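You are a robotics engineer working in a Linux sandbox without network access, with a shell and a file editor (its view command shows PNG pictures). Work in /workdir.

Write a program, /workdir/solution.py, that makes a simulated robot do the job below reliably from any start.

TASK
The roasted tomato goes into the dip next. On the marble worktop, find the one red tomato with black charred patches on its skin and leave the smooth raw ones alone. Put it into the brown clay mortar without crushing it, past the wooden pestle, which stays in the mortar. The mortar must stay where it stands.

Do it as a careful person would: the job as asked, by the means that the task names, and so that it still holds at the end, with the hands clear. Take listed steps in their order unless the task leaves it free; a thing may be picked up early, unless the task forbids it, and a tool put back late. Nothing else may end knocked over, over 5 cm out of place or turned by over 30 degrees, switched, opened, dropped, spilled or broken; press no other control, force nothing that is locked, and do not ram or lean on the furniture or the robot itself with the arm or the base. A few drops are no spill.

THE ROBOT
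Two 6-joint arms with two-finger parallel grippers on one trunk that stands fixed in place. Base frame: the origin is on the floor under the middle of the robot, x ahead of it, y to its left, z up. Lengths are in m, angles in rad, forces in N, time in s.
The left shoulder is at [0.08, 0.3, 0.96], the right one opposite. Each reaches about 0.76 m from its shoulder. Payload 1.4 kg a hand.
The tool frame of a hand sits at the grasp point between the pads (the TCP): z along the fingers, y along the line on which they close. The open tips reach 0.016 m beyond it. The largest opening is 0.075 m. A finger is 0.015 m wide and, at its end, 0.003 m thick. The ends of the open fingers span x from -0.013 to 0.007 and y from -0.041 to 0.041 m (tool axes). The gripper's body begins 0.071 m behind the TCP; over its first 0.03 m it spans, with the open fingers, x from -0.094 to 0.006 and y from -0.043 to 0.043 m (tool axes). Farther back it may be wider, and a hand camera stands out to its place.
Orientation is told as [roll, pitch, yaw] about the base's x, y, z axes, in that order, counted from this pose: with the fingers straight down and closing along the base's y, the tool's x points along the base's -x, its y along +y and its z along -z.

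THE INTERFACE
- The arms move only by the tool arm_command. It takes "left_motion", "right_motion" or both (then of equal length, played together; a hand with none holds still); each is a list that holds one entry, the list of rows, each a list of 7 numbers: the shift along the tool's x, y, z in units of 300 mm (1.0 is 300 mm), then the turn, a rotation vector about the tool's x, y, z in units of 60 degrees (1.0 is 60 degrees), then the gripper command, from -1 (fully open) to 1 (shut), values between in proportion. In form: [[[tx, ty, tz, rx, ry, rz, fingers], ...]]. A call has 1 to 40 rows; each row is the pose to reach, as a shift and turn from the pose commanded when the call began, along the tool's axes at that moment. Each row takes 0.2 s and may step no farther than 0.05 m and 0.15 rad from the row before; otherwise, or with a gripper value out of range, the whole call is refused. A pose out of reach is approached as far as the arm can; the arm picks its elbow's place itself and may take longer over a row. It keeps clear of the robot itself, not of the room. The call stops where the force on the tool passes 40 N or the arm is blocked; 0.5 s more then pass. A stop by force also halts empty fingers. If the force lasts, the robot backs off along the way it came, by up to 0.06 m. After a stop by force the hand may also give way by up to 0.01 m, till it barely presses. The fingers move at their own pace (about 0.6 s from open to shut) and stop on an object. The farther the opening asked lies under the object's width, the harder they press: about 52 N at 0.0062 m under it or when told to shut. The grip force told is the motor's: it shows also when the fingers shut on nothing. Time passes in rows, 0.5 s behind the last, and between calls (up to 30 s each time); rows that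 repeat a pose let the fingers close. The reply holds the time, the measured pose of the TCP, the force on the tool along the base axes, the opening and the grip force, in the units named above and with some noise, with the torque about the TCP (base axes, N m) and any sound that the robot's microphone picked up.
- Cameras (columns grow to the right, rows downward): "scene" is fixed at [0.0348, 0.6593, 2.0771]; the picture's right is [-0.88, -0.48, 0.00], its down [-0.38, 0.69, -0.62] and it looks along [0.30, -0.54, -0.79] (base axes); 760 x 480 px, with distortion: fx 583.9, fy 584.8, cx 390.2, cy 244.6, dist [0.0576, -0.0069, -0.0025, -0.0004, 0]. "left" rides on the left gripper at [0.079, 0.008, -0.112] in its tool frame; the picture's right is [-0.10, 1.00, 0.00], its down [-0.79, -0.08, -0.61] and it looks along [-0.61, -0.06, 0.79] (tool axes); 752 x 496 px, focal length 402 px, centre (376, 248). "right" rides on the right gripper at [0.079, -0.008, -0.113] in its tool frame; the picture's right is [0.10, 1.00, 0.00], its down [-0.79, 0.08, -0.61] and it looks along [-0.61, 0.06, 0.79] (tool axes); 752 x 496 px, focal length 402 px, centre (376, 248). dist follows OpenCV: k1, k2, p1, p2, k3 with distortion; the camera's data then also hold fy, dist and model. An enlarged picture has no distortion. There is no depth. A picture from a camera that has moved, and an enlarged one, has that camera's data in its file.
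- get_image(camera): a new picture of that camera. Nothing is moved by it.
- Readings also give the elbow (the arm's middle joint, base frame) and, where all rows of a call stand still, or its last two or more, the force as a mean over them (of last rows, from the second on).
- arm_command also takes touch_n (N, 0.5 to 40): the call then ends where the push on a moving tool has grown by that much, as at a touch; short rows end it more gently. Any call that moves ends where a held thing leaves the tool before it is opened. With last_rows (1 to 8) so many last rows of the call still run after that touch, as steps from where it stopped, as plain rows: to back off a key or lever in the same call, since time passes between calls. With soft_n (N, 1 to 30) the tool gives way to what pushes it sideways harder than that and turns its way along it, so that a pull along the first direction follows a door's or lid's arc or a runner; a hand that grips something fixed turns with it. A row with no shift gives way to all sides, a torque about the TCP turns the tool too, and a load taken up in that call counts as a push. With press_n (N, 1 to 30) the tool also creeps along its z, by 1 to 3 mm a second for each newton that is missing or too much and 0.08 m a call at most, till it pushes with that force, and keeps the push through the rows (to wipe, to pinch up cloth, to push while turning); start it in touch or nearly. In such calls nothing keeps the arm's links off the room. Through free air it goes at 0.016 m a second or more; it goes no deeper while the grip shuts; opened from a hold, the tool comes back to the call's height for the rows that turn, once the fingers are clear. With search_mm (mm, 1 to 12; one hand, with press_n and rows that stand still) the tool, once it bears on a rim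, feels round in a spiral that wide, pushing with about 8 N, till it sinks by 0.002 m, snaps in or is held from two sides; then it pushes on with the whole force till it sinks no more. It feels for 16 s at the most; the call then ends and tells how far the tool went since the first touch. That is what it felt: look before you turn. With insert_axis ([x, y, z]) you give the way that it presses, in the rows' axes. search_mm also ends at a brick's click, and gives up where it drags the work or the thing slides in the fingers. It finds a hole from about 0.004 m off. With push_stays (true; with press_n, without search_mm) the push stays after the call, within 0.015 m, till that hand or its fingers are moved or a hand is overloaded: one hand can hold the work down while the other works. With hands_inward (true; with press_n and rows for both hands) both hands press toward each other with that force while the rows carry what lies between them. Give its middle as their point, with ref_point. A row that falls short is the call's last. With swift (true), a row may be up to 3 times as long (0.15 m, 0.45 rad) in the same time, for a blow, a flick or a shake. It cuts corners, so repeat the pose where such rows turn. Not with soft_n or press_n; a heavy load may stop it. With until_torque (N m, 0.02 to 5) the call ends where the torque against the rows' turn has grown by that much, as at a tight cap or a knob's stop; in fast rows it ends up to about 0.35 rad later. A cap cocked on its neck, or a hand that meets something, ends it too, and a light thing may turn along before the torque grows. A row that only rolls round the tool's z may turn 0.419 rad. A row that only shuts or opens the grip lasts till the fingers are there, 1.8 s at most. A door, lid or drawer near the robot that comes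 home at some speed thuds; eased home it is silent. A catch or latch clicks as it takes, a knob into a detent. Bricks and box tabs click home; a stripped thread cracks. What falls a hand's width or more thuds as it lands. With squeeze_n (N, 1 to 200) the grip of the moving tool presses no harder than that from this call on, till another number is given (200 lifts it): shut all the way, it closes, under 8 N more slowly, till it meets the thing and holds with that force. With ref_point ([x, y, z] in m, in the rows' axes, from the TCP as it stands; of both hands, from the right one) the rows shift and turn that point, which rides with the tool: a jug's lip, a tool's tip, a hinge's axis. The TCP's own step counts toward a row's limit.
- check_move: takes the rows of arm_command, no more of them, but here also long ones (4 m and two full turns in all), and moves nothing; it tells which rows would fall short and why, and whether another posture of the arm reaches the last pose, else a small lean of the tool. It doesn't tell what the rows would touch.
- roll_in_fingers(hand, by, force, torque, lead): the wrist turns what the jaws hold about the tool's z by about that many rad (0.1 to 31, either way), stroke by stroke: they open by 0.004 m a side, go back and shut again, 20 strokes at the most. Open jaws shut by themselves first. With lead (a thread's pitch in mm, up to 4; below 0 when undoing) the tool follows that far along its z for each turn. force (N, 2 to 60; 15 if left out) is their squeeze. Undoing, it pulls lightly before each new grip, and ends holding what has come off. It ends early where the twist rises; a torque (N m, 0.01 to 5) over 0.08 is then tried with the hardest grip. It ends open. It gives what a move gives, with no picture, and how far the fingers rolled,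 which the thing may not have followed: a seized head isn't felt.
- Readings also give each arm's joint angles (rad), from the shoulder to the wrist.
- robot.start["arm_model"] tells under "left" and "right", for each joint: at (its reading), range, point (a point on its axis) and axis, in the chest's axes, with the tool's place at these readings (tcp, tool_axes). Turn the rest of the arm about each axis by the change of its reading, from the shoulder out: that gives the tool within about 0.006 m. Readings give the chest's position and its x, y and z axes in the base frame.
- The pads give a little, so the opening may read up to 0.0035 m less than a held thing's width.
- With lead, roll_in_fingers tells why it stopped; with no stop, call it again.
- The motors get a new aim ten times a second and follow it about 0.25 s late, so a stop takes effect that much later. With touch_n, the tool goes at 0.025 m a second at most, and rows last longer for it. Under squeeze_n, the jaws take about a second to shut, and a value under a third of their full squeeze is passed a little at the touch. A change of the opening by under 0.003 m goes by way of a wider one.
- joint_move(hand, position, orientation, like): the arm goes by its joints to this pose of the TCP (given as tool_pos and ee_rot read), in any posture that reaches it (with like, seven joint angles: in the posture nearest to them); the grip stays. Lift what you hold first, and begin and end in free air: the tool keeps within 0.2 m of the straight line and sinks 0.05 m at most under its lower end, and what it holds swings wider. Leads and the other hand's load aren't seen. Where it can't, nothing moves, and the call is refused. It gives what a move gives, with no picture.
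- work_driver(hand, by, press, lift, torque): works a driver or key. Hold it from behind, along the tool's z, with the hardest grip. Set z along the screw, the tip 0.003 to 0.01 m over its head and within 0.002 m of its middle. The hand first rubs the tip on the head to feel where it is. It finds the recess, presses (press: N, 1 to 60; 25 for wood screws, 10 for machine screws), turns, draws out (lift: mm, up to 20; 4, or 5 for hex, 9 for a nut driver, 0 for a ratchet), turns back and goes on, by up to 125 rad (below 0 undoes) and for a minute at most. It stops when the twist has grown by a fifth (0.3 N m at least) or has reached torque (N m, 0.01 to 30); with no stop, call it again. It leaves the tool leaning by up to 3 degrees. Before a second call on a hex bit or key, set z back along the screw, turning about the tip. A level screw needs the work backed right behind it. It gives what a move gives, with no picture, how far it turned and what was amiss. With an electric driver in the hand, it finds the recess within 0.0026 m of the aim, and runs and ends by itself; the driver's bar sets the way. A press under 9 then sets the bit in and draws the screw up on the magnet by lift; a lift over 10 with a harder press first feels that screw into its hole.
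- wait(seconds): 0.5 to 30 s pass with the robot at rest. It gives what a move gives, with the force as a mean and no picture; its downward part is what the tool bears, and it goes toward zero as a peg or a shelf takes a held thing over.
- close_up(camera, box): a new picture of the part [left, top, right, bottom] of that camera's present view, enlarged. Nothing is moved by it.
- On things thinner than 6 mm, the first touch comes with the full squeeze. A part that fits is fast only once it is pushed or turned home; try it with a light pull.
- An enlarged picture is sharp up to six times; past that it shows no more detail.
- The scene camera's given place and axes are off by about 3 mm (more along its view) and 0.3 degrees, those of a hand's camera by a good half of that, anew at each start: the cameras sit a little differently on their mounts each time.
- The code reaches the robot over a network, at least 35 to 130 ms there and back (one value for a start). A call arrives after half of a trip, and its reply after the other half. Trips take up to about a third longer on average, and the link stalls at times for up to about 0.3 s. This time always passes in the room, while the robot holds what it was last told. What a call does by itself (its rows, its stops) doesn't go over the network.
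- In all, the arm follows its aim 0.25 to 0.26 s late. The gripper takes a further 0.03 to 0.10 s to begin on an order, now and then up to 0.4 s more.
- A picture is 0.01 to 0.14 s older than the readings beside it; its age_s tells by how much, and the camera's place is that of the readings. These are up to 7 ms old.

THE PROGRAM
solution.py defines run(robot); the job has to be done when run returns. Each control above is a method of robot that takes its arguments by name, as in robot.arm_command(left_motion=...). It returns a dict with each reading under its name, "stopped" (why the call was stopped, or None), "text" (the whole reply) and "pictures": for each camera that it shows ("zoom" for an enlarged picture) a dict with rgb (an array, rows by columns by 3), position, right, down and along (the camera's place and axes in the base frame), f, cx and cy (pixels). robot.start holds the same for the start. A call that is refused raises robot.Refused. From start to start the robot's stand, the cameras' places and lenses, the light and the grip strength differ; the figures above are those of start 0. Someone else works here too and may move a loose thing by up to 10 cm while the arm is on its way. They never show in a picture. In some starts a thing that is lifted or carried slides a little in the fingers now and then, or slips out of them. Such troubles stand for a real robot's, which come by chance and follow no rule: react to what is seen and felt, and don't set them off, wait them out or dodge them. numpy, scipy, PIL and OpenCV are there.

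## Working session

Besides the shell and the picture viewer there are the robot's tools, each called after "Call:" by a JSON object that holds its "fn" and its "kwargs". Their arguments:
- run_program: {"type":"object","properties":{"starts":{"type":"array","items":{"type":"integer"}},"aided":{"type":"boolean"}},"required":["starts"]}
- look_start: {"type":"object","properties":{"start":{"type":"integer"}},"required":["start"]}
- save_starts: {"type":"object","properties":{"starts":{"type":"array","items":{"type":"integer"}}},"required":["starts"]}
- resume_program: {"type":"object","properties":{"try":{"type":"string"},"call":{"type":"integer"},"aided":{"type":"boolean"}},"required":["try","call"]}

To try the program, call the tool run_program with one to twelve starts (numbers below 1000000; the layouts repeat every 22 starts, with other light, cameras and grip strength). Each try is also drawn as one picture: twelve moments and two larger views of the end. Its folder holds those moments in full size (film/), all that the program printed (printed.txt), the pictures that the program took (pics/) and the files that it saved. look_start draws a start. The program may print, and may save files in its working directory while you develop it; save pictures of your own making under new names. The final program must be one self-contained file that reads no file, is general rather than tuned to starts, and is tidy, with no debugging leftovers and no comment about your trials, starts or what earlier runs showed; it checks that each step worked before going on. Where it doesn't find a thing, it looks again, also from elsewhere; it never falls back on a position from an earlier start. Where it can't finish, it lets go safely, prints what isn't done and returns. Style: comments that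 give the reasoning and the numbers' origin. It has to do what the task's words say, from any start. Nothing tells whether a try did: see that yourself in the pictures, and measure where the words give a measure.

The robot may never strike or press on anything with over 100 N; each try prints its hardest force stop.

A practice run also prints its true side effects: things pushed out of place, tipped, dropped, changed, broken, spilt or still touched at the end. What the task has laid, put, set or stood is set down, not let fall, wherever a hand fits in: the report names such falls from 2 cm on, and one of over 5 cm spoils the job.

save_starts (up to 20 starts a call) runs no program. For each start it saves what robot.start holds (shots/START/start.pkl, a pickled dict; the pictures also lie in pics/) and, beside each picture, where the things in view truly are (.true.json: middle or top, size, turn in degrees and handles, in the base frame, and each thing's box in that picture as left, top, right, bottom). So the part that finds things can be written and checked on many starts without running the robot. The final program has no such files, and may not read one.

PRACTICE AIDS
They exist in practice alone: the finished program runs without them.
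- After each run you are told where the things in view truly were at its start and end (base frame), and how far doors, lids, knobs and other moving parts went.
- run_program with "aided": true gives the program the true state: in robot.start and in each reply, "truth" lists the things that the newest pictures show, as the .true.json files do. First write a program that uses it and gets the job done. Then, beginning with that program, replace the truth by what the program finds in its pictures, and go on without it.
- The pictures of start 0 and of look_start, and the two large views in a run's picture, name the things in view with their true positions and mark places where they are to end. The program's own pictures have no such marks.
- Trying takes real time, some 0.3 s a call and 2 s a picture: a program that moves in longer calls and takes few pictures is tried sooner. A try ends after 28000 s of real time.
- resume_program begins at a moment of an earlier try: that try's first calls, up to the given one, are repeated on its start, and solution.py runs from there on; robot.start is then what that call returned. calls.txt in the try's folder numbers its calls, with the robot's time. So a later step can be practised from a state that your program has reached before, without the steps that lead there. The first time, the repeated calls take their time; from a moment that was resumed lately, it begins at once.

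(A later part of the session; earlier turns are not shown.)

```bash
cd /workdir/dev; cat mk.sh; wc -l p1.py p2.py p3.py; cat p1.py
```

```text
cd /workdir/dev; cat p1.py p2.py p3.py > sol.py; cat sol.py "$@" > ../solution.py
  458 p1.py
  181 p2.py
  380 p3.py
 1019 total
"""Put the roasted tomato into the clay mortar, past the pestle, without crushing it.

The scene camera finds the mortar, the lean of its pestle and the charred tomato. The arm's
readings can be a centimetre and several degrees off, which is all the room that the hand has in
the mortar. So the hand's own camera guides the last stretch, to the tomato and into the mortar,
and every posture is planned against models of the hand, the mortar and the pestle.

Lengths are in m, angles in rad, forces in N; places are in the base frame unless said otherwise.
"""
import copy
from collections import deque
from itertools import product

import cv2
import numpy as np
from scipy.ndimage import map_coordinates
from scipy.optimize import least_squares
from scipy.spatial.transform import Rotation

UP = np.array([0.0, 0.0, 1.0])
FINGERS_DOWN = np.diag([-1.0, 1.0, -1.0])  # the tool's axes at zero roll, pitch and yaw
WORKTOP = 0.90  # a kitchen worktop's standard height

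# The things' shapes, measured from their outlines. Heights count from the worktop.
TOMATO_HALF_AXES = np.array([0.0285, 0.024, 0.0213])  # an ellipsoid, mostly lying flat
TOMATO_RADIUS = 0.024  # the mean
TOMATO_HEIGHT = 0.022  # of its middle: 0.019 on the bare worktop, 0.025 on a plate
RIM_RADIUS, RIM_HEIGHT, RIM_BEAD = 0.0963, 0.153, 0.0085  # a ring of round section
WALL_RADIUS, WALL_FLARE = 0.050, 0.347  # the outside is a cone: radius at height 0, and slope
WALL_THICKNESS = 0.011
PESTLE_REST = (0.0653, 0.16)  # radius and height of the pestle's axis where it leans on the rim
PESTLE_FOOT = (0.012, 0.06)  # the same near its head, which lies in the middle of the bowl
PESTLE_STATIONS = [-0.125, -0.08, -0.045, 0.0, 0.068, 0.136]  # along the axis, from the rest
PESTLE_RADII = [0.025, 0.027, 0.0255, 0.023, 0.0186, 0.016]
BED_HEIGHT = 0.071  # the tomato's middle when it lies on the dip, between wall and pestle

# A finger is a triangular plate, measured in side views: for each tool z, the x of its sloping
# edge and its thickness. Its straight edge runs at x = 0.006.
FINGER = [(0.016, -0.008, 0.003), (0.0, -0.021, 0.005), (-0.016, -0.036, 0.008),
          (-0.033, -0.052, 0.015), (-0.045, -0.069, 0.021), (-0.054, -0.095, 0.024),
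          (-0.070, -0.095, 0.024)]
OPEN = 0.075
# Where the tomato's middle belongs in the tool frame: as deep between the plates as it can be
# with the fingertips just clear of what it lies on, so that it has room to slide.
GRIP_POINT = np.array([-0.004, 0.0, 0.001])
SQUEEZE = 7.0  # over ten times the tomato's weight, well under the 12 N that its skin bears
LEAST_HOLD = 0.03  # even across its short axis the tomato keeps the fingers farther apart
RELEASE = 0.01  # opening by this much frees the tomato and keeps the hand slim

LOW_THINGS = 0.03  # plate and cutting board are no higher
BRISK, GENTLE = 0.032, 0.012  # the tool's longest step in a row, in free air and near things
FAR, NEAR = 0.10, 0.055  # standoffs before the grip: fingertips well clear, and 15 mm clear
FOLDED = (-0.95, 2.4, 0.45)  # shoulder, elbow, wrist: the hand is back from the worktop
LOOKOUT = (-0.2, 1.4, 1.45)  # the same with the hand's camera looking down on it
STANDBY_BEARING = 0.45  # folded arms point this far outward, out of the scene camera's way
ATTEMPTS = 6

# Each outline is sought in the picture that shows it best; each grows from the thing outward.
DARK_CLAY, PALE_RIM, WOOD, SKIN = range(4)
UNSEEN = -1


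class Setback(Exception):
    """A step has not worked out; the job can be taken up again from a fresh look."""


class Stopped(Setback):
    """The arm has not come to the end of a move."""


def unit(vectors):
    return vectors / np.maximum(np.linalg.norm(vectors, axis=-1, keepdims=True), 1e-12)


def length(vectors):
    return np.linalg.norm(vectors, axis=-1)


def turn_by(rotation_vector):
    return Rotation.from_rotvec(rotation_vector).as_matrix()


def heading(angle):
    """Level unit vectors at these angles from the x axis."""
    return np.stack([np.cos(angle), np.sin(angle), np.zeros_like(angle)], axis=-1)


def pointing(bearing, tilt):
    """The tool's axes with the fingers tilted from straight down toward this bearing."""
    return turn_by(bearing * UP) @ turn_by([0, -tilt, 0]) @ FINGERS_DOWN


def circle(count):
    return heading(np.linspace(0, 2 * np.pi, count, endpoint=False))


# ------------------------------------------------------------------------------------- pictures

class View:
    """A picture with its camera. `cover` lists convex point sets that block the sight."""

    def __init__(self, picture, cover=(), margin=0.0):
        self.eye = np.array(picture["position"], float)
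        self.axes = np.array([picture[axis] for axis in ("right", "down", "along")], float).T
        self.focal = np.array([picture["f"], picture.get("fy", picture["f"])])
        self.middle = np.array([picture["cx"], picture["cy"]])
        self.distortion = np.array(picture.get("dist", np.zeros(5)), float)

        # Marble, plate and wall are near white: the palest quarter gives exposure and colour cast.
        rgb = cv2.GaussianBlur(np.asarray(picture["rgb"], np.float32), (0, 0), 1.0)
        paleness = rgb.min(axis=2)
        rgb /= np.median(rgb[paleness >= np.percentile(paleness, 75)], axis=0) + 1
        self.red, self.green, self.blue = red, green, blue = np.moveaxis(rgb, 2, 0)
        self.size = np.array(red.shape[::-1])
        # The small summands keep the grain of dark parts out of the ratios.
        self.redness = (red + 0.03) / (green + 0.03)
        self.cues = {DARK_CLAY: np.log(green + 0.15), PALE_RIM: -np.log(blue + 0.1),
                     WOOD: 4 * (blue - green),
                     SKIN: np.log(green + blue + 0.05) - 0.5 * np.log(red + 0.05)}

        self.free = np.ones(red.shape, np.uint8)
        for part in cover:
            if self.depth(part).min() > 0.01:
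                hull = cv2.convexHull(self.project(part).clip(-5000, 5000).astype(np.int32))
                cv2.fillConvexPoly(self.free, hull, 0)
                border = min(int(margin * self.scale(part.mean(axis=0))), 100)
                cv2.polylines(self.free, [hull], True, 0, 2 * border + 1)

    def depth(self, points):
        return (points - self.eye) @ self.axes[:, 2]

    def scale(self, points):
        """Pixels a metre at these points."""
        return self.focal[0] / np.maximum(self.depth(points), 0.01)

    def project(self, points):
        local = (points - self.eye) @ self.axes
        # Far outside the picture the lens model folds back, hence the limit on the slopes.
        x, y = np.moveaxis(local[..., :2] / np.maximum(local[..., 2:], 1e-3), -1, 0)
        k1, k2, p1, p2, k3 = self.distortion
        r2 = np.minimum(x * x + y * y, 2.0)
        gain = 1 + r2 * (k1 + r2 * (k2 + r2 * k3)) + 2 * (p1 * y + p2 * x).clip(-0.1, 0.1)
        return np.stack([x * gain + p2 * r2, y * gain + p1 * r2], -1) * self.focal + self.middle

    def ray(self, pixel):
        slopes = ((pixel - self.middle) / self.focal).reshape(1, 1, 2)
        slopes = cv2.undistortPoints(slopes, np.eye(3), self.distortion).ravel()
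        return unit(self.axes @ np.append(slopes, 1.0))

    @staticmethod
    def sample(image, pixels):
        """The image's values at these pixels; 0 outside it."""
        return map_coordinates(np.asarray(image, np.float32),
                               [pixels[..., 1], pixels[..., 0]], order=1)

    def shows(self, points):
        return (self.sample(self.free, self.project(points)) > 0.5) & (self.depth(points) > 0.02)

    def moved(self, shift, turn, pivot):
        """The same picture, with its camera turned about `pivot` and shifted."""
        view = copy.copy(self)
        view.eye, view.axes = pivot + shift + turn @ (self.eye - pivot), turn @ self.axes
        return view

    def edges(self, pixels, outward, cues, reach):
        """Along each outward line, the offset of the cue's steepest rise within `reach` pixels,
        and whether it is an edge at all (a rise of 0.1 is well above the grain)."""
        window = max(3, reach // 5)
        steps = np.arange(-reach - window, reach + window) + 0.5
        lines = pixels[:, None] + steps[:, None] * outward[:, None]
        profiles = np.zeros(lines.shape[:2])
        for cue, image in self.cues.items():
            profiles[cues == cue] = self.sample(image, lines[cues == cue])
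        profiles[self.sample(self.free, lines) < 0.5] = np.nan
        means = np.lib.stride_tricks.sliding_window_view(profiles, window, axis=1).mean(axis=2)
        rises = np.nan_to_num(means[:, window:] - means[:, :-window])
        return rises.argmax(axis=1) - reach, rises.max(axis=1) > 0.1


def fit_outline(model, spread, reach):
    """Lay a shape's outline on a picture's edges.

    `model` maps parameters, zero at the first guess and uncertain by `spread`, to a view and a
    shape. Edges are sought within `reach` pixels at first and then ever nearer; stray ones lose
    their weight. Returns the parameters, and for each outline point with an edge nearby its
    cue and whether it lies right on that edge.
    """
    def pixels_at(parameters):
        view, shape = model(parameters)
        return view.project(shape.outline(view.eye)[0])

    def match(parameters, within):
        view, shape = model(parameters)
        points, normals = shape.outline(view.eye)
        cues = np.where(view.shows(points), shape.cues(view.eye), UNSEEN)
        pixels = view.project(points)
        outward = unit(view.project(points + 0.001 * normals) - pixels)
        offsets, found = view.edges(pixels, outward, cues, within)
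        return pixels + offsets[:, None] * outward, outward, offsets, found, cues

    spread = np.asarray(spread, float)
    guess = np.zeros(len(spread))
    for within in np.geomspace(max(reach, 8), 5, 7).astype(int):
        edges, outward, _, found, _ = match(guess, within)
        for _ in range(3):
            trials = guess + np.vstack([0 * spread, np.diag(0.01 * spread)])
            misses = np.array([((pixels_at(t) - edges) * outward).sum(1)[found] for t in trials])
            miss, slopes = misses[0], (misses[1:] - misses[0]) / 0.01
            weights = 1 / (1 + (4 * miss / within) ** 2) / max(3, within / 2) ** 2
            guess = guess - spread * np.linalg.solve(
                slopes * weights @ slopes.T + np.eye(len(spread)),
                slopes @ (weights * miss) + guess / spread)
    _, _, offsets, found, cues = match(guess, 12)
    return guess, cues[found], np.abs(offsets[found]) <= 3


def well_matched(hits, least):
    """Chance puts about a quarter of an outline on edges, the right shape nearly all of it."""
    return hits.sum() >= least and hits.mean() >= 0.65


# --------------------------------------------------------------------------------------- things

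class Tomato:
    """An ellipsoid; `attitude` holds its axes as columns."""

    def __init__(self, centre, attitude=np.eye(3)):
        self.centre, self.attitude = centre, attitude

    def bulge(self, normals):
        """From its middle to the points of its skin that have these normals."""
        half_axes = self.attitude * TOMATO_HALF_AXES
        return unit(normals @ half_axes) @ half_axes.T

    def outline(self, eye):
        """The points where sight lines graze it, and the normals there."""
        toward, distance = unit(eye - self.centre), max(length(eye - self.centre), 0.04)
        across = unit(np.cross(toward, UP))
        ring = circle(48)[:, :2] @ np.array([across, np.cross(toward, across)])
        near = (self.bulge(ring) * ring).sum(axis=1, keepdims=True) / distance
        normals = near * toward + np.sqrt(1 - near ** 2) * ring
        return self.centre + self.bulge(normals), normals

    def cues(self, eye):
        return SKIN

    def changed(self, change):
        return Tomato(self.centre + change[:3], self.attitude @ turn_by(change[3:]))

    def carried(self, position, attitude):
        """Into the base frame from a frame with this pose."""
        return Tomato(position + attitude @ self.centre, attitude @ self.attitude)

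    def fitted(self, view, spread):
        """The tomato as this view shows it (its apparent size gives the range), or None.
        Unless the first fit leaves no doubt, it is also tried turned and rolled on its side."""
        fits = []
        for yaw, roll in product(np.radians([0, 60, -60]), np.radians([0, 90])):
            guess = Tomato(self.centre, turn_by(yaw * UP) @ self.attitude @ turn_by([roll, 0, 0]))
            change, _, hits = fit_outline(lambda change: (view, guess.changed(change)),
                                          [spread] * 3 + [0.5 if roll else 0.15] * 2 + [0.3],
                                          0.6 * TOMATO_RADIUS * view.scale(self.centre))
            if well_matched(hits, 14):
                fits.append((hits.mean() - (0.1 if roll else 0), guess.changed(change)))
                if fits[-1][0] > 0.9:
                    break
        return max(fits, key=lambda fit: fit[0])[1] if fits else None

    def skin(self, view):
        """The shares of its skin that are red and that are charred black, short of its edge."""
        edge = self.centre + 0.9 * (self.outline(view.eye)[0] - self.centre)
        inside = np.zeros_like(view.free)
        cv2.fillConvexPoly(inside, cv2.convexHull(view.project(edge).astype(np.int32)), 1)
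        inside = (inside & view.free) > 0
        # A raw tomato's stalk is dark too, but green.
        black = (view.red < 0.25) & (view.redness > 0.95) & (view.redness < 1.7)
        area = max(inside.sum(), 1)
        return (view.redness[inside] > 2).sum() / area, black[inside].sum() / area


class Mortar:
    """The mortar standing at `base`, with its pestle leaning toward the angle `lean` and the
    pestle's head lying `astray` from the middle of the bowl."""

    RIM_POINTS, WALL_POINTS, PESTLE_POINTS = 72, 10, 24

    def __init__(self, base, lean=0.0, astray=np.zeros(3)):
        self.base, self.lean, self.astray = base, lean, astray
        self.mouth = base + RIM_HEIGHT * UP
        self.rest = base + PESTLE_REST[0] * heading(lean) + PESTLE_REST[1] * UP
        foot = base + PESTLE_FOOT[0] * heading(lean) + PESTLE_FOOT[1] * UP + astray
        self.shaft = unit(self.rest - foot)

    def changed(self, change):
        return Mortar(self.base + [*change[:2], 0], self.lean + change[2],
                      self.astray + [*change[3:5], 0])

    def clay_distance(self, points):
        radius, height = length((points - self.base)[..., :2]), points[..., 2] - self.base[2]
        middle = radius - (WALL_RADIUS - WALL_THICKNESS / 2)
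        nearest = ((height + WALL_FLARE * middle) / (1 + WALL_FLARE ** 2)).clip(0, 0.145)
        wall = np.hypot(middle - WALL_FLARE * nearest, height - nearest) - WALL_THICKNESS / 2
        return np.minimum(wall, np.hypot(radius - RIM_RADIUS, height - RIM_HEIGHT) - RIM_BEAD)

    def pestle_distance(self, points):
        along = ((points - self.rest) @ self.shaft).clip(PESTLE_STATIONS[0], PESTLE_STATIONS[-1])
        return (length(points - self.rest - along[..., None] * self.shaft)
                - np.interp(along, PESTLE_STATIONS, PESTLE_RADII))

    def distances(self, points):
        """From each point to the clay and to the pestle, side by side on the last axis."""
        return np.concatenate([self.clay_distance(points), self.pestle_distance(points)], -1)

    def outline(self, eye):
        """Where sight lines graze the rim (outside, inside), the wall and the pestle."""
        def grazing(centres, tangents, radii):
            toward = eye - centres
            toward = toward - tangents * (toward * tangents).sum(1, keepdims=True)
            near = np.minimum(radii / length(toward), 1)[:, None]
            aside = np.sqrt(1 - near ** 2) * np.cross(tangents, unit(toward))
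            sides = [near * unit(toward) + aside, near * unit(toward) - aside]
            return [(centres + np.reshape(radii, (-1, 1)) * normal, normal) for normal in sides]

        spokes = circle(self.RIM_POINTS)
        pieces = grazing(self.mouth + RIM_RADIUS * spokes, np.cross(UP, spokes), RIM_BEAD)
        x, y, z = eye - self.base
        half = np.arccos(np.clip((WALL_RADIUS + WALL_FLARE * z) / np.hypot(x, y), -1, 1))
        heights = np.linspace(0.05, 0.125, self.WALL_POINTS)[:, None]  # its straight stretch
        for spoke in heading(np.arctan2(y, x) + np.array([half, -half])):
            pieces.append((self.base + (WALL_RADIUS + WALL_FLARE * heights) * spoke + heights * UP,
                           np.tile(unit(spoke - WALL_FLARE * UP), (self.WALL_POINTS, 1))))
        along = np.linspace(-0.11, PESTLE_STATIONS[-1], self.PESTLE_POINTS)
        pieces += grazing(self.rest + along[:, None] * self.shaft, self.shaft[None],
                          np.interp(along, PESTLE_STATIONS, PESTLE_RADII))
        return tuple(np.vstack(part) for part in zip(*pieces))

    def cues(self, eye):
        """Which cue shows each outline point, by what a sight line just outside it meets."""
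        points, normals = self.outline(eye)
        cues = np.repeat([DARK_CLAY, PALE_RIM, DARK_CLAY, WOOD],
                         [self.RIM_POINTS] * 2 + [2 * self.WALL_POINTS, 2 * self.PESTLE_POINTS])
        beside = points + 0.003 * normals
        steps = np.arange(-0.25, 0.25, 0.004)
        lines = beside[:, None] + steps[:, None] * unit(beside - eye)[:, None]
        clay = self.clay_distance(lines) < 0
        before, behind = clay[:, steps < 0.02].any(1), clay[:, steps >= 0.02].any(1)
        wood = (self.pestle_distance(lines) < 0.006).any(1)
        clear = np.select([cues == DARK_CLAY, cues == PALE_RIM],
                          [~behind & ~wood, behind & ~wood & (normals[:, 2] > 0.5)], True)
        return np.where(clear & ~before, cues, UNSEEN)

    def with_lean_from(self, view):
        """The lean that best explains the picture as a long wooden strip with none beside it."""
        wood = ((view.redness > 1.2) & (view.redness < 1.9) & (view.green > 0.17)
                & (view.green > 1.35 * view.blue))

        def strip(mortar):
            points, normals = mortar.outline(view.eye)
            seen = (mortar.cues(view.eye) == WOOD) & view.shows(points)
            inside, beside = (view.sample(wood, view.project(points + step * normals)[seen])
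                              for step in (-0.014, 0.014))
            spacing = length(view.project(mortar.rest + 0.01 * mortar.shaft)
                             - view.project(mortar.rest))
            return (inside - 0.7 * beside - 0.3).sum() * spacing

        return max((Mortar(self.base, lean) for lean in np.radians(np.arange(0, 360, 10))),
                   key=strip)


def likely_mortar(view):
    """Where on the worktop a mortar would be wholly covered by dark brown; None if nowhere."""
    clay = (view.redness > 1.12) & (view.redness < 2.4) & (view.green < 0.42)
    bases = np.array([(x, y, WORKTOP) for x in np.arange(0.3, 1.0, 0.01)
                      for y in np.arange(-0.8, 0.8, 0.01)])
    shell = np.vstack([(WALL_RADIUS + WALL_FLARE * height) * circle(count) + height * UP
                       for height, count in ((0.02, 8), (0.08, 12), (0.145, 20))])
    pixels = view.project(bases[:, None] + shell)
    brown = view.sample(cv2.blur(clay * view.free.astype(np.float32), (5, 5)), pixels)
    # What is hidden speaks neither for a place nor against it.
    scores = (2 * brown - view.sample(view.free, pixels)).mean(axis=1)
    return Mortar(bases[scores.argmax()]) if scores.max() > 0.15 else None


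def fit_mortar(view, rough):
    """Mortar and pestle from a view and a place that is good to some 3 cm, or None."""
    mortar = rough
    for reach in (0.03, 0.015):  # the lean is only told well once the mortar's place is known
        guess = mortar.with_lean_from(view)
        change, cues, hits = fit_outline(lambda change: (view, guess.changed(change)),
                                         [reach, reach, 0.15, 0.006, 0.006],
                                         reach * view.scale(guess.mouth))
        mortar = guess.changed(change)
    found = well_matched(hits[cues == DARK_CLAY], 15) and hits[cues == WOOD].sum() >= 8
    return mortar if found else None


def red_patches(view, radius):
    """Middle and radius, in pixels, of each compact red patch. `radius` is about what a tomato
    would have: far thinner things, such as the tongs, are left out."""
    size = 2 * int(0.2 * radius) + 1
    red = ((view.redness > 2) & (view.free > 0)).astype(np.uint8)
    red = cv2.morphologyEx(red, cv2.MORPH_OPEN,
                           cv2.getStructuringElement(cv2.MORPH_ELLIPSE, (size, size)))
    patches = []
    for contour in cv2.findContours(red, cv2.RETR_EXTERNAL, cv2.CHAIN_APPROX_SIMPLE)[0]:
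        middle, sides, _ = cv2.minAreaRect(contour)
        if min(sides) + 1 > 0.4 * (max(sides) + 1):
            patches.append((np.array(middle), (max(sides) + 1) / 2))
    return patches


def likely_tomatoes(view, mortar):
    """Red things of a tomato's size on the worktop outside the mortar, the nearest to it first."""
    tomatoes = []
    for pixel, radius in red_patches(view, 0.5 * TOMATO_RADIUS * view.scale(mortar.base)):
        ray = view.ray(pixel)
        if ray[2] > -0.2:
            continue
        centre = view.eye + ray * (WORKTOP + TOMATO_HEIGHT - view.eye[2]) / ray[2]
        sight = centre - np.arange(0, 0.4, 0.004)[:, None] * ray
        # Black patches and cover may leave less than half of it red.
        if (0.4 < radius / view.scale(centre) / TOMATO_RADIUS < 1.6
                and mortar.clay_distance(sight).min() > 0):
            tomatoes.append(Tomato(centre))
    return sorted(tomatoes, key=lambda tomato: length(tomato.centre - mortar.base))


def track_tomato(view, expected, within):
    """The tomato that lies at most `within` from where it is expected, or None."""
    distance = length(expected.centre - view.eye)
    guesses = []
    for pixel, radius in red_patches(view, TOMATO_RADIUS * view.scale(expected.centre)):
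        ray = view.ray(pixel)
        by_size = TOMATO_RADIUS * view.scale(view.eye + ray) / radius
        if 0.5 < by_size / distance < 2.2:
            guesses += [view.eye + distance * ray, view.eye + 0.9 * by_size * ray]
    guesses.sort(key=lambda centre: length(centre - expected.centre))
    for centre in guesses + [expected.centre]:
        if length(centre - expected.centre) < within + 0.02:
            tomato = Tomato(centre, expected.attitude).fitted(view, within / 8)
            if (tomato and length(tomato.centre - expected.centre) < within
                    and tomato.skin(view)[0] > 0.2):
                return tomato
    return None




def shows_tomato_inside(view, mortar):
    """Whether at least a fifth of a tomato's red shows through the mortar's mouth. The clay is
    reddish too, hence a stricter limit than on the worktop."""
    mouth = np.zeros_like(view.free)
    rim = view.project(mortar.mouth + RIM_RADIUS * circle(24)).clip(-5000, 5000)
    cv2.fillConvexPoly(mouth, cv2.convexHull(rim.astype(np.int32)), 1)
    radius = TOMATO_RADIUS * view.scale(mortar.base + BED_HEIGHT * UP)
    red = cv2.morphologyEx(mouth & view.free & (view.redness > 2.4), cv2.MORPH_OPEN,
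                           np.ones((int(0.2 * radius),) * 2))
    return red.sum() > 0.2 * np.pi * radius ** 2
```

```bash
cd /workdir/dev; cat p2.py
```

```text
# ------------------------------------------------------------------------------------------ arm

def hand_parts(opening):
    """Points on the hand's convex parts in the tool frame, no more than 2 cm apart where it
    matters: the fingers, the body, the wrist, and the camera on its stalk."""
    fingers = [[(x, side * (opening / 2 + depth), z) for z, edge, thickness in FINGER
                for x in np.linspace(edge, 0.006, 2 + int(-edge / 0.018))
                for depth in (0, thickness)] for side in (-1, 1)]
    body = list(product([-0.095, -0.045, 0.006], np.linspace(-0.043, 0.043, 7), [-0.068, -0.09]))
    wrist = np.vstack([radius * circle(12) + (-0.044, 0, z)
                       for radius, z in ((0.05, -0.112), (0.068, -0.165), (0.068, -0.21))])
    stalk = list(product(np.linspace(-0.015, 0.07, 9), [-0.012, 0.012], [-0.12]))
    camera = [(x, y, z) for x, z in ((0.068, -0.12), (0.087, -0.106), (0.099, -0.124))
              for y in (-0.021, 0.021)]
    return [np.array(part) for part in fingers + [body, wrist, stalk + camera]]


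def shunned(distances, softness):
    """Residuals that grow steeply as distances shrink: least squares widens the smallest gap."""
    return np.ravel(np.exp(-np.maximum(distances, 0) / softness)
                    - np.minimum(distances, 0) / softness)


class Arm:
    """One arm, moved by postures (its six joint angles), so that no row is ever out of reach."""

    JOINTS = [0, 1, 3, 4, 5, 6]  # the readings list seven joints; the third is a placeholder
    SHOULDER, ELBOW, ROLL = 1, 2, 5
    LEAST_ELBOW = 0.58  # it is straight at 0.24; this keeps 7 mm of reach for corrections
    DRAG = np.array([2, 7, 5, 4, 3, 3]) / 1000  # friction leaves each joint this far short

    def __init__(self, robot, side):
        self.robot, self.side, self.reply = robot, side, robot.start
        self.outward = 1 if side == "left" else -1
        model = {key: np.array(value) for key, value in robot.start["arm_model"][side].items()}
        chest, axes = np.array(robot.start["chest position"]), np.array(robot.start["chest axes"])
        self.home = model["at"][self.JOINTS]
        self.pivots = chest + model["point"][self.JOINTS] @ axes
        self.hinges = unit(model["axis"][self.JOINTS] @ axes)
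        self.tcp = chest + model["tcp"] @ axes
        self.tool = Rotation.from_matrix((model["tool_axes"] @ axes).T).as_matrix()
        self.limits = (model["range"][self.JOINTS] + [0.08, -0.08]).T
        self.limits[0, self.ELBOW] = self.LEAST_ELBOW
        self.folded = self.facing(STANDBY_BEARING * self.outward, FOLDED)
        self.command, self.asked_opening = self.joints, OPEN

    @property
    def joints(self):
        return np.array(self.reply[self.side + "_joint angles"])[self.JOINTS]

    @property
    def opening(self):
        return self.reply[self.side + "_grip_width"]

    @property
    def pose(self):
        turn = Rotation.from_euler("xyz", self.reply[self.side + "_ee_rot"]).as_matrix()
        return np.array(self.reply[self.side + "_tool_pos"]), turn @ FINGERS_DOWN

    def chain(self, postures):
        """The TCP, the tool's axes and the joints' places, for one posture or a list of them."""
        turn, shift, places = np.eye(3), np.zeros(3), []
        for hinge, pivot, angle in zip(self.hinges, self.pivots, (postures - self.home).T):
            places.append(turn @ pivot + shift)
            turn = turn @ turn_by(np.multiply.outer(angle, hinge))
            shift = places[-1] - turn @ pivot
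        return turn @ self.tcp + shift, turn @ self.tool, places

    def parts(self):
        """Convex point sets that enclose the hand and the links (under 9 cm thick) as they are."""
        position, attitude = self.pose
        ball = 0.045 * unit(np.array(list(product([-1, 0, 1], repeat=3))))
        places = self.chain(self.joints)[2]
        return ([position + part @ attitude.T for part in hand_parts(self.opening)]
                + [np.vstack([a + ball, b + ball]) for a, b in zip(places, places[1:])])

    def bearing(self, point):
        x, y, _ = point - self.pivots[0]
        return np.arctan2(y, x)

    def facing(self, bearing, bends=(0.7, 1.2, 0.7)):
        """The posture with these bends of shoulder, elbow and wrist; half stretched by default."""
        return np.array([bearing * self.hinges[0, 2], *bends, np.pi / 2, 0.0])

    def posture(self, wishes, near):
        """The posture around `near` that best meets `wishes`: residuals of the tool's pose.
        The search starts with short steps, so that it does not jump through a thin wall."""
        near = near.clip(*self.limits)
        return near + least_squares(
            lambda change: np.hstack([*wishes(*self.chain(near + change)[:2]), 0.1 * change]),
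            np.zeros(6), bounds=self.limits - near + [[-1e-4], [1e-4]], x_scale=0.02, ftol=1e-5,
            max_nfev=150).x

    def reaching(self, position, attitude, near=None):
        """The posture with the TCP at `position`; the attitude gives way where reach is short."""
        return self.posture(
            lambda place, axes: [(place - position) / 0.001, (axes - attitude).ravel() / 0.1],
            self.facing(self.bearing(position)) if near is None else near)

    def send(self, postures):
        """One call with a row for each of these postures."""
        start, axes, _ = self.chain(self.command)
        positions, attitudes, _ = self.chain(postures)
        rows = np.column_stack([(positions - start) @ axes / 0.3,
                                Rotation.from_matrix(axes.T @ attitudes).as_rotvec() / (np.pi / 3),
                                np.full(len(postures), 1 - 2 * self.asked_opening / OPEN)])
        self.reply = self.robot.arm_command(**{self.side + "_motion": [rows.tolist()]},
                                            squeeze_n=SQUEEZE)
        self.command = postures[-1]
        if self.reply["stopped"] or "out of reach" in self.reply["text"]:
            self.command = self.joints  # the robot does the same when it cuts a call short
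            raise Stopped(self.reply["stopped"] or "a pose was out of reach")

    def run_through(self, commands, pace):
        """Pass these postures at up to `pace` a row (and 4 rad a metre), easing in and out."""
        corners = [self.command, *commands]
        path = np.vstack([np.linspace(a, b, 20) for a, b in zip(corners, corners[1:])])
        positions, attitudes, _ = self.chain(path)
        turns = length(np.diff(attitudes, axis=0).reshape(-1, 9)) / np.sqrt(2)
        way = np.append(0, np.maximum(length(np.diff(positions, axis=0)), turns / 4).cumsum())
        times = np.linspace(0, 1, 2 + int(1.5 * way[-1] / pace))[1:]
        stations = way[-1] * times ** 2 * (3 - 2 * times)
        rows = np.column_stack([np.interp(stations, way, angles) for angles in path.T])
        for first in range(0, len(rows), 40):
            self.send(rows[first:first + 40])

    def follow(self, postures, pace):
        """Move through these postures, aiming ahead by what friction holds back."""
        moves = np.diff([self.joints, *postures], axis=0)
        self.run_through(postures + self.DRAG * (moves / 0.003).clip(-1, 1), pace)
        miss = length(self.pose[0] - self.chain(postures[-1])[0])
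        if miss > 0.02:  # twice what friction and sag explain
            raise Stopped(f"the {self.side} hand is held up {miss:.3f} m from its goal")

    def travel(self, goal, mortar):
        """Go to a posture through free air, on an arc bent away from mortar and worktop."""
        start, times = self.joints, np.linspace(0, 1, 17)[:, None]
        if np.abs(goal - start).max() < 0.03:
            return
        # A ball at the TCP stands for a tomato in the fingers.
        hand = np.vstack(hand_parts(OPEN) + [0.03 * np.eye(3), -0.03 * np.eye(3)])

        def arc(bulge):
            path = start + times * (goal - start) + np.sin(np.pi * times) * bulge
            return path.clip(*self.limits)

        def gaps(bulge):
            positions, attitudes, _ = self.chain(arc(bulge))
            points = positions[:, None] + hand @ attitudes.transpose(0, 2, 1)
            gap = points[..., 2] - (WORKTOP + LOW_THINGS)
            return (np.hstack([gap, mortar.distances(points)]) if mortar else gap).min(axis=1)

        # The arc starts out high, by way of the shoulder, and is drawn in as far as is safe.
        for lift in (0.3, 0.8):
            bulge = least_squares(lambda bulge: np.append(20 * shunned(gaps(bulge), 0.008), bulge),
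                                  -lift * np.eye(6)[self.SHOULDER], ftol=1e-3, max_nfev=40).x
            gap = gaps(bulge)
            if gap.min() > min(0.03, gap[0], gap[-1]) - 0.005:
                return self.follow(arc(bulge)[1:], BRISK)
        raise Setback("there is no free way for the hand")

    def fold_at_start(self):
        """Fold the arm before anything is known of the room. A hand that hangs before the
        worktop's edge first goes up and back. The joint move names an absolute pose, so from
        here on the pose that the rows count from is known."""
        position, attitude = self.pose
        if position[2] < WORKTOP + 0.1:
            raised = np.array([position[0] - 0.04, position[1], WORKTOP + 0.12])
            self.follow([self.reaching(raised, attitude, self.joints)], BRISK)
        position, attitude, _ = self.chain(self.folded)
        self.reply = self.robot.joint_move(
            hand=self.side, position=position.tolist(), like=np.insert(self.folded, 2, 0).tolist(),
            orientation=Rotation.from_matrix(attitude @ FINGERS_DOWN).as_euler("xyz").tolist())
        self.command = self.joints if self.reply["stopped"] else self.folded

    def set_fingers(self, opening):
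        """Seven still rows outlast the second that a gentle squeeze takes, and its delay."""
        self.asked_opening = min(opening, OPEN)
        self.send(np.tile(self.command, (7, 1)))
```

```bash
cd /workdir/dev; cat p3.py; cat dbg.py inj.py
```

```text
# ------------------------------------------------------------------------------------------ job

class Cook:
    """The job's steps, and what is known so far."""

    # Heights of the tomato's middle on its way down: 4 cm clear of the rim, level with the rim,
    # the last from which the hand's camera still sees the rim, and on to just over the dip.
    LEVELS = [0.22, 0.165, 0.125, 0.105, BED_HEIGHT + 0.006]

    def __init__(self, robot):
        self.robot = robot
        self.arms = {side: Arm(robot, side) for side in ("right", "left")}
        self.arm = self.arms["right"]  # the working arm; settled once the mortar is found
        self.mortar = None
        self.held = None  # the tomato in the tool frame, while it is in the fingers
        self.way_out = []  # postures that lead back to free air, the farthest first
        self.home = None  # where the tomato was first seen
        self.source = None  # the tomato as it lay when it was last picked up
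        self.slack = 0.006  # how far from the grip point it may sit toward the fingers' edge
        self.offset = np.zeros(6)  # shift and turn from the hand's read pose to its seen one
        self.swerves = deque([0, -0.7, 0.7, -1.3, 1.3])  # ways to come at the tomato, best first

    def nearest_arms(self):
        return sorted(self.arms.values(), key=lambda arm: length(arm.pivots[0] - self.mortar.base))

    # ---- looking

    def cover(self):
        parts = [part for arm in self.arms.values() for part in arm.parts()]
        if self.held:
            ball = 0.032 * unit(np.array(list(product([-1, 0, 1], repeat=3))))
            parts.append(self.held.carried(*self.arm.pose).centre + ball)
        return parts

    def picture(self, camera):
        return self.robot.get_image(camera=camera)["pictures"][camera]

    def look(self, camera):
        return View(self.picture(camera), self.cover(), 0.003)

    def close_up(self, camera, view, centre, radius):
        middle, half = view.project(centre), radius * view.scale(centre)
        corners = np.clip([middle - half, middle + half], 0, view.size).astype(int)
        if (corners[1] - corners[0]).min() < 24 or half > view.size[1] / 2:
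            return view
        reply = self.robot.close_up(camera=camera, box=corners.ravel().tolist())
        return View(reply["pictures"]["zoom"], self.cover(), 0.003)

    def vantages(self):
        """Cameras to look with, one after the other, with the arms moved in between."""
        yield "scene"
        self.stand_back()
        yield "scene"
        for side, arm in self.arms.items():
            for bearing in (-0.8, -0.3, 0.3):
                arm.travel(arm.facing(bearing * arm.outward, LOOKOUT), self.mortar)
                yield side
            self.stand_back()

    def sight_mortar(self, camera):
        view = self.look(camera)
        rough = likely_mortar(view)
        return rough and fit_mortar(self.close_up(camera, view, rough.mouth, 0.18), rough)

    def find_mortar(self):
        for camera in self.vantages():
            mortar = self.sight_mortar(camera)
            if mortar:
                return mortar
        raise Setback("the mortar with its pestle is nowhere to be seen")

    def sight_tomato(self, camera):
        """The red thing with a tomato's outline and black patches, or None."""
        view = self.look(camera)
        for rough in likely_tomatoes(view, self.mortar):
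            near = self.close_up(camera, view, rough.centre, 0.09)
            tomato = track_tomato(near, rough, 0.08)
            # The charred part fills 3 to 25 % of the outline, depending on the side seen.
            if tomato and tomato.skin(near)[1] > 0.025:
                ray = unit(tomato.centre - near.eye)
                if ray[2] < -0.6:  # seen this steeply, the worktop tells the range best
                    tomato.centre += ray * (rough.centre[2] - tomato.centre[2]) / ray[2]
                return tomato
        return None

    def find_tomato(self):
        for camera in self.vantages():
            tomato = self.sight_tomato(camera)
            if tomato:
                return tomato
        raise Setback("the roasted tomato is nowhere to be seen")

    def tomato_is_in_mortar(self):
        """Look down into the mortar, with the hand rolled so that its camera is on top; from
        either side if need be, as the pestle may hide the tomato."""
        arm, mortar = self.nearest_arms()[0], self.mortar
        position, attitude = arm.pose
        camera = self.picture(arm.side)
        eye, gaze = (camera["position"] - position) @ attitude, camera["along"] @ attitude
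        hand = np.vstack(hand_parts(OPEN))
        bed = mortar.base + BED_HEIGHT * UP

        def wishes(position, attitude):
            sight = bed - (position + attitude @ eye)
            return [sight[:2] / 0.1, (sight[2] + 0.2) / 0.05, (unit(sight) - attitude @ gaze) / 0.5,
                    30 * shunned(mortar.distances(position + hand @ attitude.T).min(), 0.01)]

        for roll in (1.8, -1.8):
            rolled = arm.facing(arm.bearing(mortar.base), (0.2, 1.4, 0.7))
            rolled[Arm.ROLL] = roll
            arm.travel(arm.posture(wishes, rolled), mortar)
            if shows_tomato_inside(self.look(arm.side), mortar):
                return True
        return False

    # ---- picking up

    def grip_posture(self, arm, tomato):
        """Fingers level on either side of the tomato, as steep as the arm's reach allows. They
        come straight from the shoulder, or swerved where that is blocked; None if nothing fits."""
        hand = np.vstack(hand_parts(OPEN))
        bulk = hand[:, 2] < -0.03  # all but the fingers' ends, which have to go low

        def gaps(position, attitude):
            points = position + hand @ attitude.T
            return np.append(self.mortar.distances(points).min(),
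                             points[bulk, 2].min() - (tomato.centre[2] - TOMATO_HEIGHT))

        def wishes(position, attitude):
            return [(position + attitude @ GRIP_POINT - tomato.centre) / 0.001,
                    attitude[2, 1] / 0.05, (attitude - wanted).ravel() / 2,
                    20 * shunned(gaps(position, attitude), 0.005)]

        for swerve in self.swerves:
            wanted = pointing(arm.bearing(tomato.centre) + swerve, 0.45)
            posture = arm.posture(wishes, arm.reaching(tomato.centre, wanted))
            pose = arm.chain(posture)[:2]
            if length(wishes(*pose)[0]) < 3 and gaps(*pose).min() > 0.008:
                return posture
        return None

    def grip_line(self, tomato, standoffs):
        """Postures that lie these distances back from the grip, along the fingers."""
        grip = self.grip_posture(self.arm, tomato)
        if grip is None:
            raise Setback("the hand cannot get to the tomato's place")
        position, attitude, _ = self.arm.chain(grip)
        return [self.arm.reaching(position - back * attitude[:, 2], attitude, grip)
                for back in standoffs]

    def approach(self, tomato):
        """Slide the open fingers round the tomato in stages, looking at each, since it may have
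        been moved. The farther it lies off their line, the farther back they line up anew."""
        arm, standoff = self.arm, FAR
        # Sideways the open fingers leave 9 mm, and they centre the tomato as they shut.
        tolerance = np.array([0.002, 0.004, 0.002])
        for _ in range(9):
            far, near, goal = self.grip_line(tomato, (FAR, NEAR, standoff))
            if standoff >= NEAR and length(tomato.centre - arm.pose[0]) < NEAR - 0.01:
                self.back_out()  # no sideways sweep with the tomato between the fingers
            if not self.way_out:
                arm.travel(far, self.mortar)
            self.way_out = [far, near]
            if length(arm.chain(goal)[0] - arm.pose[0]) > 0.1 * standoff:
                arm.follow([goal], GENTLE)

            tomato = track_tomato(self.look(arm.side), tomato, 0.13)
            if not tomato:
                raise Setback("the tomato is no longer before the hand")
            position, attitude = arm.pose
            miss = (tomato.centre - position) @ attitude - GRIP_POINT
            if standoff == 0:  # friction, or a fingertip on the plate, may keep the last bit back
                tolerance += 0.001
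            if (np.abs(miss) < tolerance).all():
                return tomato
            aside = length(miss[:2])
            standoff = (FAR if aside > 0.05 else NEAR if aside > 0.01 or miss[2] > NEAR + 0.02
                        else 0.012 if miss[2] > 0.03 else 0)
        self.swerves.rotate(-1)
        raise Setback("the fingers would not line up with the tomato")

    def check_hold(self):
        """Note where the tomato sits in the fingers now; returns the picture taken for that."""
        expected, self.held = self.held, None
        if self.arm.opening < LEAST_HOLD:
            raise Setback("the tomato is not in the fingers")
        picture = self.picture(self.arm.side)
        position, attitude = self.arm.pose
        seen = track_tomato(View(picture, self.cover(), 0.002),
                            expected.carried(position, attitude), 0.025)
        self.held = seen.carried(-position @ attitude, attitude.T) if seen else expected
        return picture

    def insist_on_hold(self):
        """A tomato that sits near the fingers' edge or tips is set down, to be gripped anew."""
        # Weight draws it toward the corner of tip and straight edge, across the camera's sight.
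        if (self.held.centre - GRIP_POINT) @ (0.7, 0, 0.7) > self.slack:
            self.slack += 0.002  # where it lies, a better grip may not be had
            self.put_back()
            raise Setback("the tomato sat too near the edge of the fingers")

    def pick_up(self, tomato):
        self.arm.asked_opening = OPEN
        self.source = self.approach(tomato)
        self.held = Tomato(GRIP_POINT, self.arm.pose[1].T @ self.source.attitude)
        self.arm.set_fingers(0)
        self.check_hold()
        self.back_out()
        self.check_hold()
        self.insist_on_hold()

    def fetch(self, tomato):
        """Get the tomato into the hand on the mortar's side. If it has rolled to where only the
        other hand gets at it, that one first brings it back to where it lay at first."""
        worker, helper = self.nearest_arms()
        if self.home is None:
            self.home = tomato.centre
        if self.grip_posture(worker, tomato) is None and length(tomato.centre - self.home) > 0.03:
            self.stand_back()
            self.arm = helper
            self.pick_up(tomato)
            # The height is the one just measured with this hand, plus that of a plate.
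            self.source = Tomato(np.append(self.home[:2], self.source.centre[2] + 0.006))
            self.put_back()
            self.stand_back()
            tomato = self.find_tomato()
        helper.travel(helper.folded, self.mortar)
        self.arm = worker
        self.pick_up(tomato)

    # ---- putting in

    def locate_hand(self, picture, doubt):
        """Correct the hand's read pose, and the pestle's lean, by how the camera sees them."""
        view, position = View(picture, self.cover(), 0.003), self.arm.pose[0]

        def model(change):
            offset = self.offset + change[:6]
            return (view.moved(offset[:3], turn_by(offset[3:]), position),
                    self.mortar.changed([0, 0, *change[6:]]))

        spread = doubt * np.array([0.008] * 3 + [0.06, 0.06, 0.02] + [0.1, 0.004, 0.004])
        change, cues, hits = fit_outline(model, spread, 50 * doubt)
        found = well_matched(hits[cues != WOOD], 12)
        if found:
            self.mortar = model(change)[1]
            self.offset = self.offset + change[:6]
        return found

    def plan_descent(self, levels):
        """For each level, the posture that leaves the opened hand the most room. Room is
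        scarcest at the bottom, so the levels above line up over that one."""
        arm, mortar = self.arm, self.mortar
        hand = np.vstack(hand_parts(arm.opening + RELEASE))
        turn = turn_by(self.offset[3:])

        def layout(position, attitude):
            position, attitude = position + self.offset[:3], turn @ attitude
            tomato = position + attitude @ self.held.centre
            # The tomato may come nearer than the hand: it has to rest against clay and wood.
            return tomato - mortar.base, np.append(
                mortar.distances(position + hand @ attitude.T),
                mortar.distances(tomato[None]) - TOMATO_RADIUS + 0.008)

        def wishes(position, attitude):
            tomato, gaps = layout(position, attitude)
            return [(tomato[:2] - spot[:2]) / 0.015, (tomato[2] - level) / 0.002,
                    attitude[:, 1] - axes[:, 1], 4 * shunned(gaps, 0.004)]

        # The search sets out from the middle of the room that the pestle leans away from.
        spot, axes = -0.028 * heading(mortar.lean), pointing(arm.bearing(mortar.base), 0.35)
        postures = [arm.reaching(mortar.base + spot + levels[-1] * UP - self.offset[:3], axes)]
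        for level in reversed(levels):
            postures.append(arm.posture(wishes, postures[-1]))
            position, axes, _ = arm.chain(postures[-1])
            spot, gaps = layout(position, axes)
            if gaps.min() < 0.001:
                raise Setback("the hand does not fit between pestle and rim")
        return postures[:0:-1]

    def put_in(self):
        arm, self.offset = self.arm, np.zeros(6)
        arm.travel(self.plan_descent(self.LEVELS)[0], self.mortar)
        if not self.locate_hand(self.check_hold(), doubt=1.0):
            raise Setback("the mortar is not under the hand as expected")
        self.insist_on_hold()
        for index, level in enumerate(self.LEVELS[1:], 1):
            self.way_out.append(arm.joints)
            arm.follow(self.plan_descent(self.LEVELS[index:])[:1], GENTLE)
            if level > self.LEVELS[-1]:  # under the rim, the tomato is hidden from the camera
                self.locate_hand(self.check_hold() if level > RIM_HEIGHT
                                 else self.picture(arm.side), doubt=0.5)
        self.let_go()
        self.back_out()

    # ---- getting clear

    def let_go(self):
        opening = self.arm.opening
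        self.arm.set_fingers(opening + RELEASE)
        if self.arm.opening < opening + RELEASE / 2:
            self.arm.set_fingers(0)
            raise Setback("there was no room to open the fingers")
        self.held = None

    def back_out(self):
        """Leave the way the hand came in, by those of its postures that still lie above."""
        height = self.arm.pose[0][2]
        way = [posture for posture in self.way_out if self.arm.chain(posture)[0][2] > height]
        if way:
            self.arm.follow(way[::-1], GENTLE)
        self.way_out = []

    def stand_back(self):
        for arm in self.arms.values():
            arm.travel(arm.folded, self.mortar)

    def put_back(self):
        """Set a tomato that is still held down where it was picked up."""
        if self.held and self.arm.opening > LEAST_HOLD:
            slid = max(self.held.centre[2] - GRIP_POINT[2], 0)
            far, near, down = self.grip_line(self.source, (FAR, NEAR, slid + 0.002))
            self.arm.travel(far, self.mortar)
            self.way_out = [far, near]
            self.arm.follow([near, down], GENTLE)
            self.let_go()
            self.back_out()

    # ---- the whole

    def attempt(self):
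        """Take the job up from wherever it stands and bring it to its end."""
        self.back_out()
        if self.arm.opening < LEAST_HOLD:
            self.held = None
        if not self.held:
            self.arm.asked_opening = OPEN
            self.stand_back()
        self.mortar = self.find_mortar()
        if not self.held:
            tomato = self.sight_tomato("scene")
            if not tomato and self.source and self.tomato_is_in_mortar():
                return
            self.fetch(tomato or self.find_tomato())
        self.put_in()
        self.arm.asked_opening = OPEN
        if not self.tomato_is_in_mortar():
            raise Setback("the tomato does not show in the mortar")

    def check_mortar(self):
        """The mortar still stands where it stood, with the pestle in it."""
        shift = length(self.find_mortar().base - self.mortar.base)
        if shift > 0.03:  # more than two cameras disagree by
            raise Setback(f"the mortar stands {shift:.2f} m from where it stood")

    def succeeds(self, step):
        try:
            step()
        except (Setback, self.robot.Refused) as trouble:
            print(f"Setback: {trouble}")
            return False
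        return True


def run(robot):
    cook = Cook(robot)
    for arm in cook.arms.values():
        cook.succeeds(arm.fold_at_start)
    inside = any(cook.succeeds(cook.attempt) for _ in range(ATTEMPTS))
    for step in (cook.back_out, cook.put_back, cook.stand_back):
        cook.succeeds(step)
    if not inside:
        print("Not done: the roasted tomato has not been seen lying in the mortar.")
    elif cook.succeeds(cook.check_mortar):
        print("Done: the roasted tomato lies in the mortar, which stands where it stood.")
    else:
        print("The roasted tomato lies in the mortar; not confirmed: the mortar is as it was.")
    cook.succeeds(cook.stand_back)


# ---- development wrapper
import pickle as _pk, builtins as _b, traceback as _tb, time as _time
np.set_printoptions(suppress=True, precision=1, linewidth=200)
def _note(*a):
    with open('out.txt','a') as f: _b.print(*a,file=f)
class _Proxy:
    def __init__(s,r): s.r=r;s.start=r.start;s.Refused=r.Refused;s.log=[('start',{},_plain(r.start))]
    def __getattr__(s,n):
        def call(**k):
            rep=getattr(s.r,n)(**k);s.log.append((n,k,_plain(rep)))
            if 'right_tool_pos' in rep:
                h='left' if 'left_motion' in k or k.get('hand')=='left' else 'right'
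                _note(len(s.log)-1,n,h,len(k.get(h+'_motion',[[]])[0]),'t',rep['clock'],np.array(rep[h+'_tool_pos'])*1e3,np.degrees(rep[h+'_ee_rot']).round(),'F',np.round(rep[h+'_wrist_force']),rep[h+'_grip_width'],rep['stopped'] or '')
            else: _note(len(s.log)-1,n,k)
            return rep
        return call
def _plain(L):
    d={k:L[k] for k in L if k!='pictures'}
    d['pictures']={c:{k:p[k] for k in p} for c,p in L.get('pictures',{}).items()}
    return d
def _wrap(cls,name,fmt):
    f=getattr(cls,name)
    def g(s,*a,**k):
        t=_time.process_time();r=f(s,*a,**k);_note('   #',name,fmt(s,r),'%.1fs'%(_time.process_time()-t));return r
    setattr(cls,name,g)
_wrap(Cook,'sight_mortar',lambda s,r: r and (r.base*1e3,round(np.degrees(r.lean)),r.astray*1e3))
_wrap(Cook,'sight_tomato',lambda s,r: r and r.centre*1e3)
_wrap(Cook,'check_hold',lambda s,r: s.held.centre*1e3)
_wrap(Cook,'locate_hand',lambda s,r: (r,s.offset[:3]*1e3,np.degrees(s.offset[3:]),round(np.degrees(s.mortar.lean)),s.mortar.astray*1e3))
_wrap(Cook,'tomato_is_in_mortar',lambda s,r: r)
def _gaps(s,q=None):
    p,R=s.arm.pose if q is None else s.arm.chain(q)[:2];p=p+s.offset[:3];R=turn_by(s.offset[3:])@R
    P=p+np.vstack(hand_parts(s.arm.opening+RELEASE))@R.T;t=(p+R@s.held.centre)[None];m=s.mortar
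    return (t[0]-m.base)*1e3,np.array([m.clay_distance(P).min(),m.pestle_distance(P).min(),m.clay_distance(t)[0]-.024,m.pestle_distance(t)[0]-.024])*1e3
_wrap(Cook,'plan_descent',lambda s,r: ('now',*_gaps(s),'next',*_gaps(s,r[0])))
_lg=Cook.let_go
def _let(s): _note('   # let_go',*_gaps(s));_lg(s)
Cook.let_go=_let
_tt=track_tomato
def track_tomato(v,e,w):
    r=_tt(v,e,w);_note('   # track',r and (r.centre*1e3,np.round(r.skin(v),2).tolist()));return r
_run=run
def run(robot):
    p=_Proxy(robot)
    try: _run(p)
    except Exception: _tb.print_exc()
    finally: _pk.dump(p.log,open('log.pkl','wb'))

# ---- development: let the tomato go once during the carry
import random as _rnd
_send=Arm.send;_state={'armed':False,'done':False}
_pi=Cook.put_in
def _put(s):
    _state['armed']=not _state['done'];_pi(s)
Cook.put_in=_put
def _s(s,postures):
    if _state['armed']:
        _state.update(armed=False,done=True)
        n=max(1,int(len(postures)*_rnd.SystemRandom().uniform(.5,.62)));_send(s,postures[:n]);s.asked_opening=.075;_send(s,postures[n-1:n+1]);s.asked_opening=0;_send(s,np.tile(s.command,(7,1)))
        raise Stopped('injected at %s'%(s.pose[0]*1e3))
    _send(s,postures)
Arm.send=_s
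```

```bash
cd /workdir/dev; cat t11.py; sh mk.sh dbg.py inj.py; python -c "import ast;ast.parse(open('/workdir/solution.py').read())"; ls /workdir; ls /workdir/runs 2>/dev/null | tail -8
```

```text
from rp import *
r=Fake([(0,0,pickle.load(open(f'../shots/0/start.pkl','rb')))]);c=Cook(r)
mx=float(sys.argv[1]);c.mortar=M=Mortar(np.r_[mx,-.2,.9],np.radians(24.6));out=[]
ys=np.arange(.2,-.21,-.04)
for x in np.arange(.68,.35,-.04):
    row=[]
    for y in ys:
        t=Tomato(np.r_[x,y,.922]);s='  o'
        if np.hypot(x-mx,y+.2)>.08:
            q=c.grip_posture(c.arms['right'],t)
            if q is not None: R=c.arm.chain(q)[1];s='%3d'%np.degrees(np.arctan2(-R[0,1],R[1,1]))
            else: s='  L' if c.grip_posture(c.arms['left'],t) is not None else '  -'
        row.append(s)
    out.append('%.2f '%x+' '.join(row))
print('     '+' '.join('%3d'%round(y*100) for y in ys));print('\n'.join(out))
dev
pics
runs
shots
solution.py
start0
view
010_start5
010_start7
011_start0
011_start11
011_start14
011_start25
011_start29
011_start38
```

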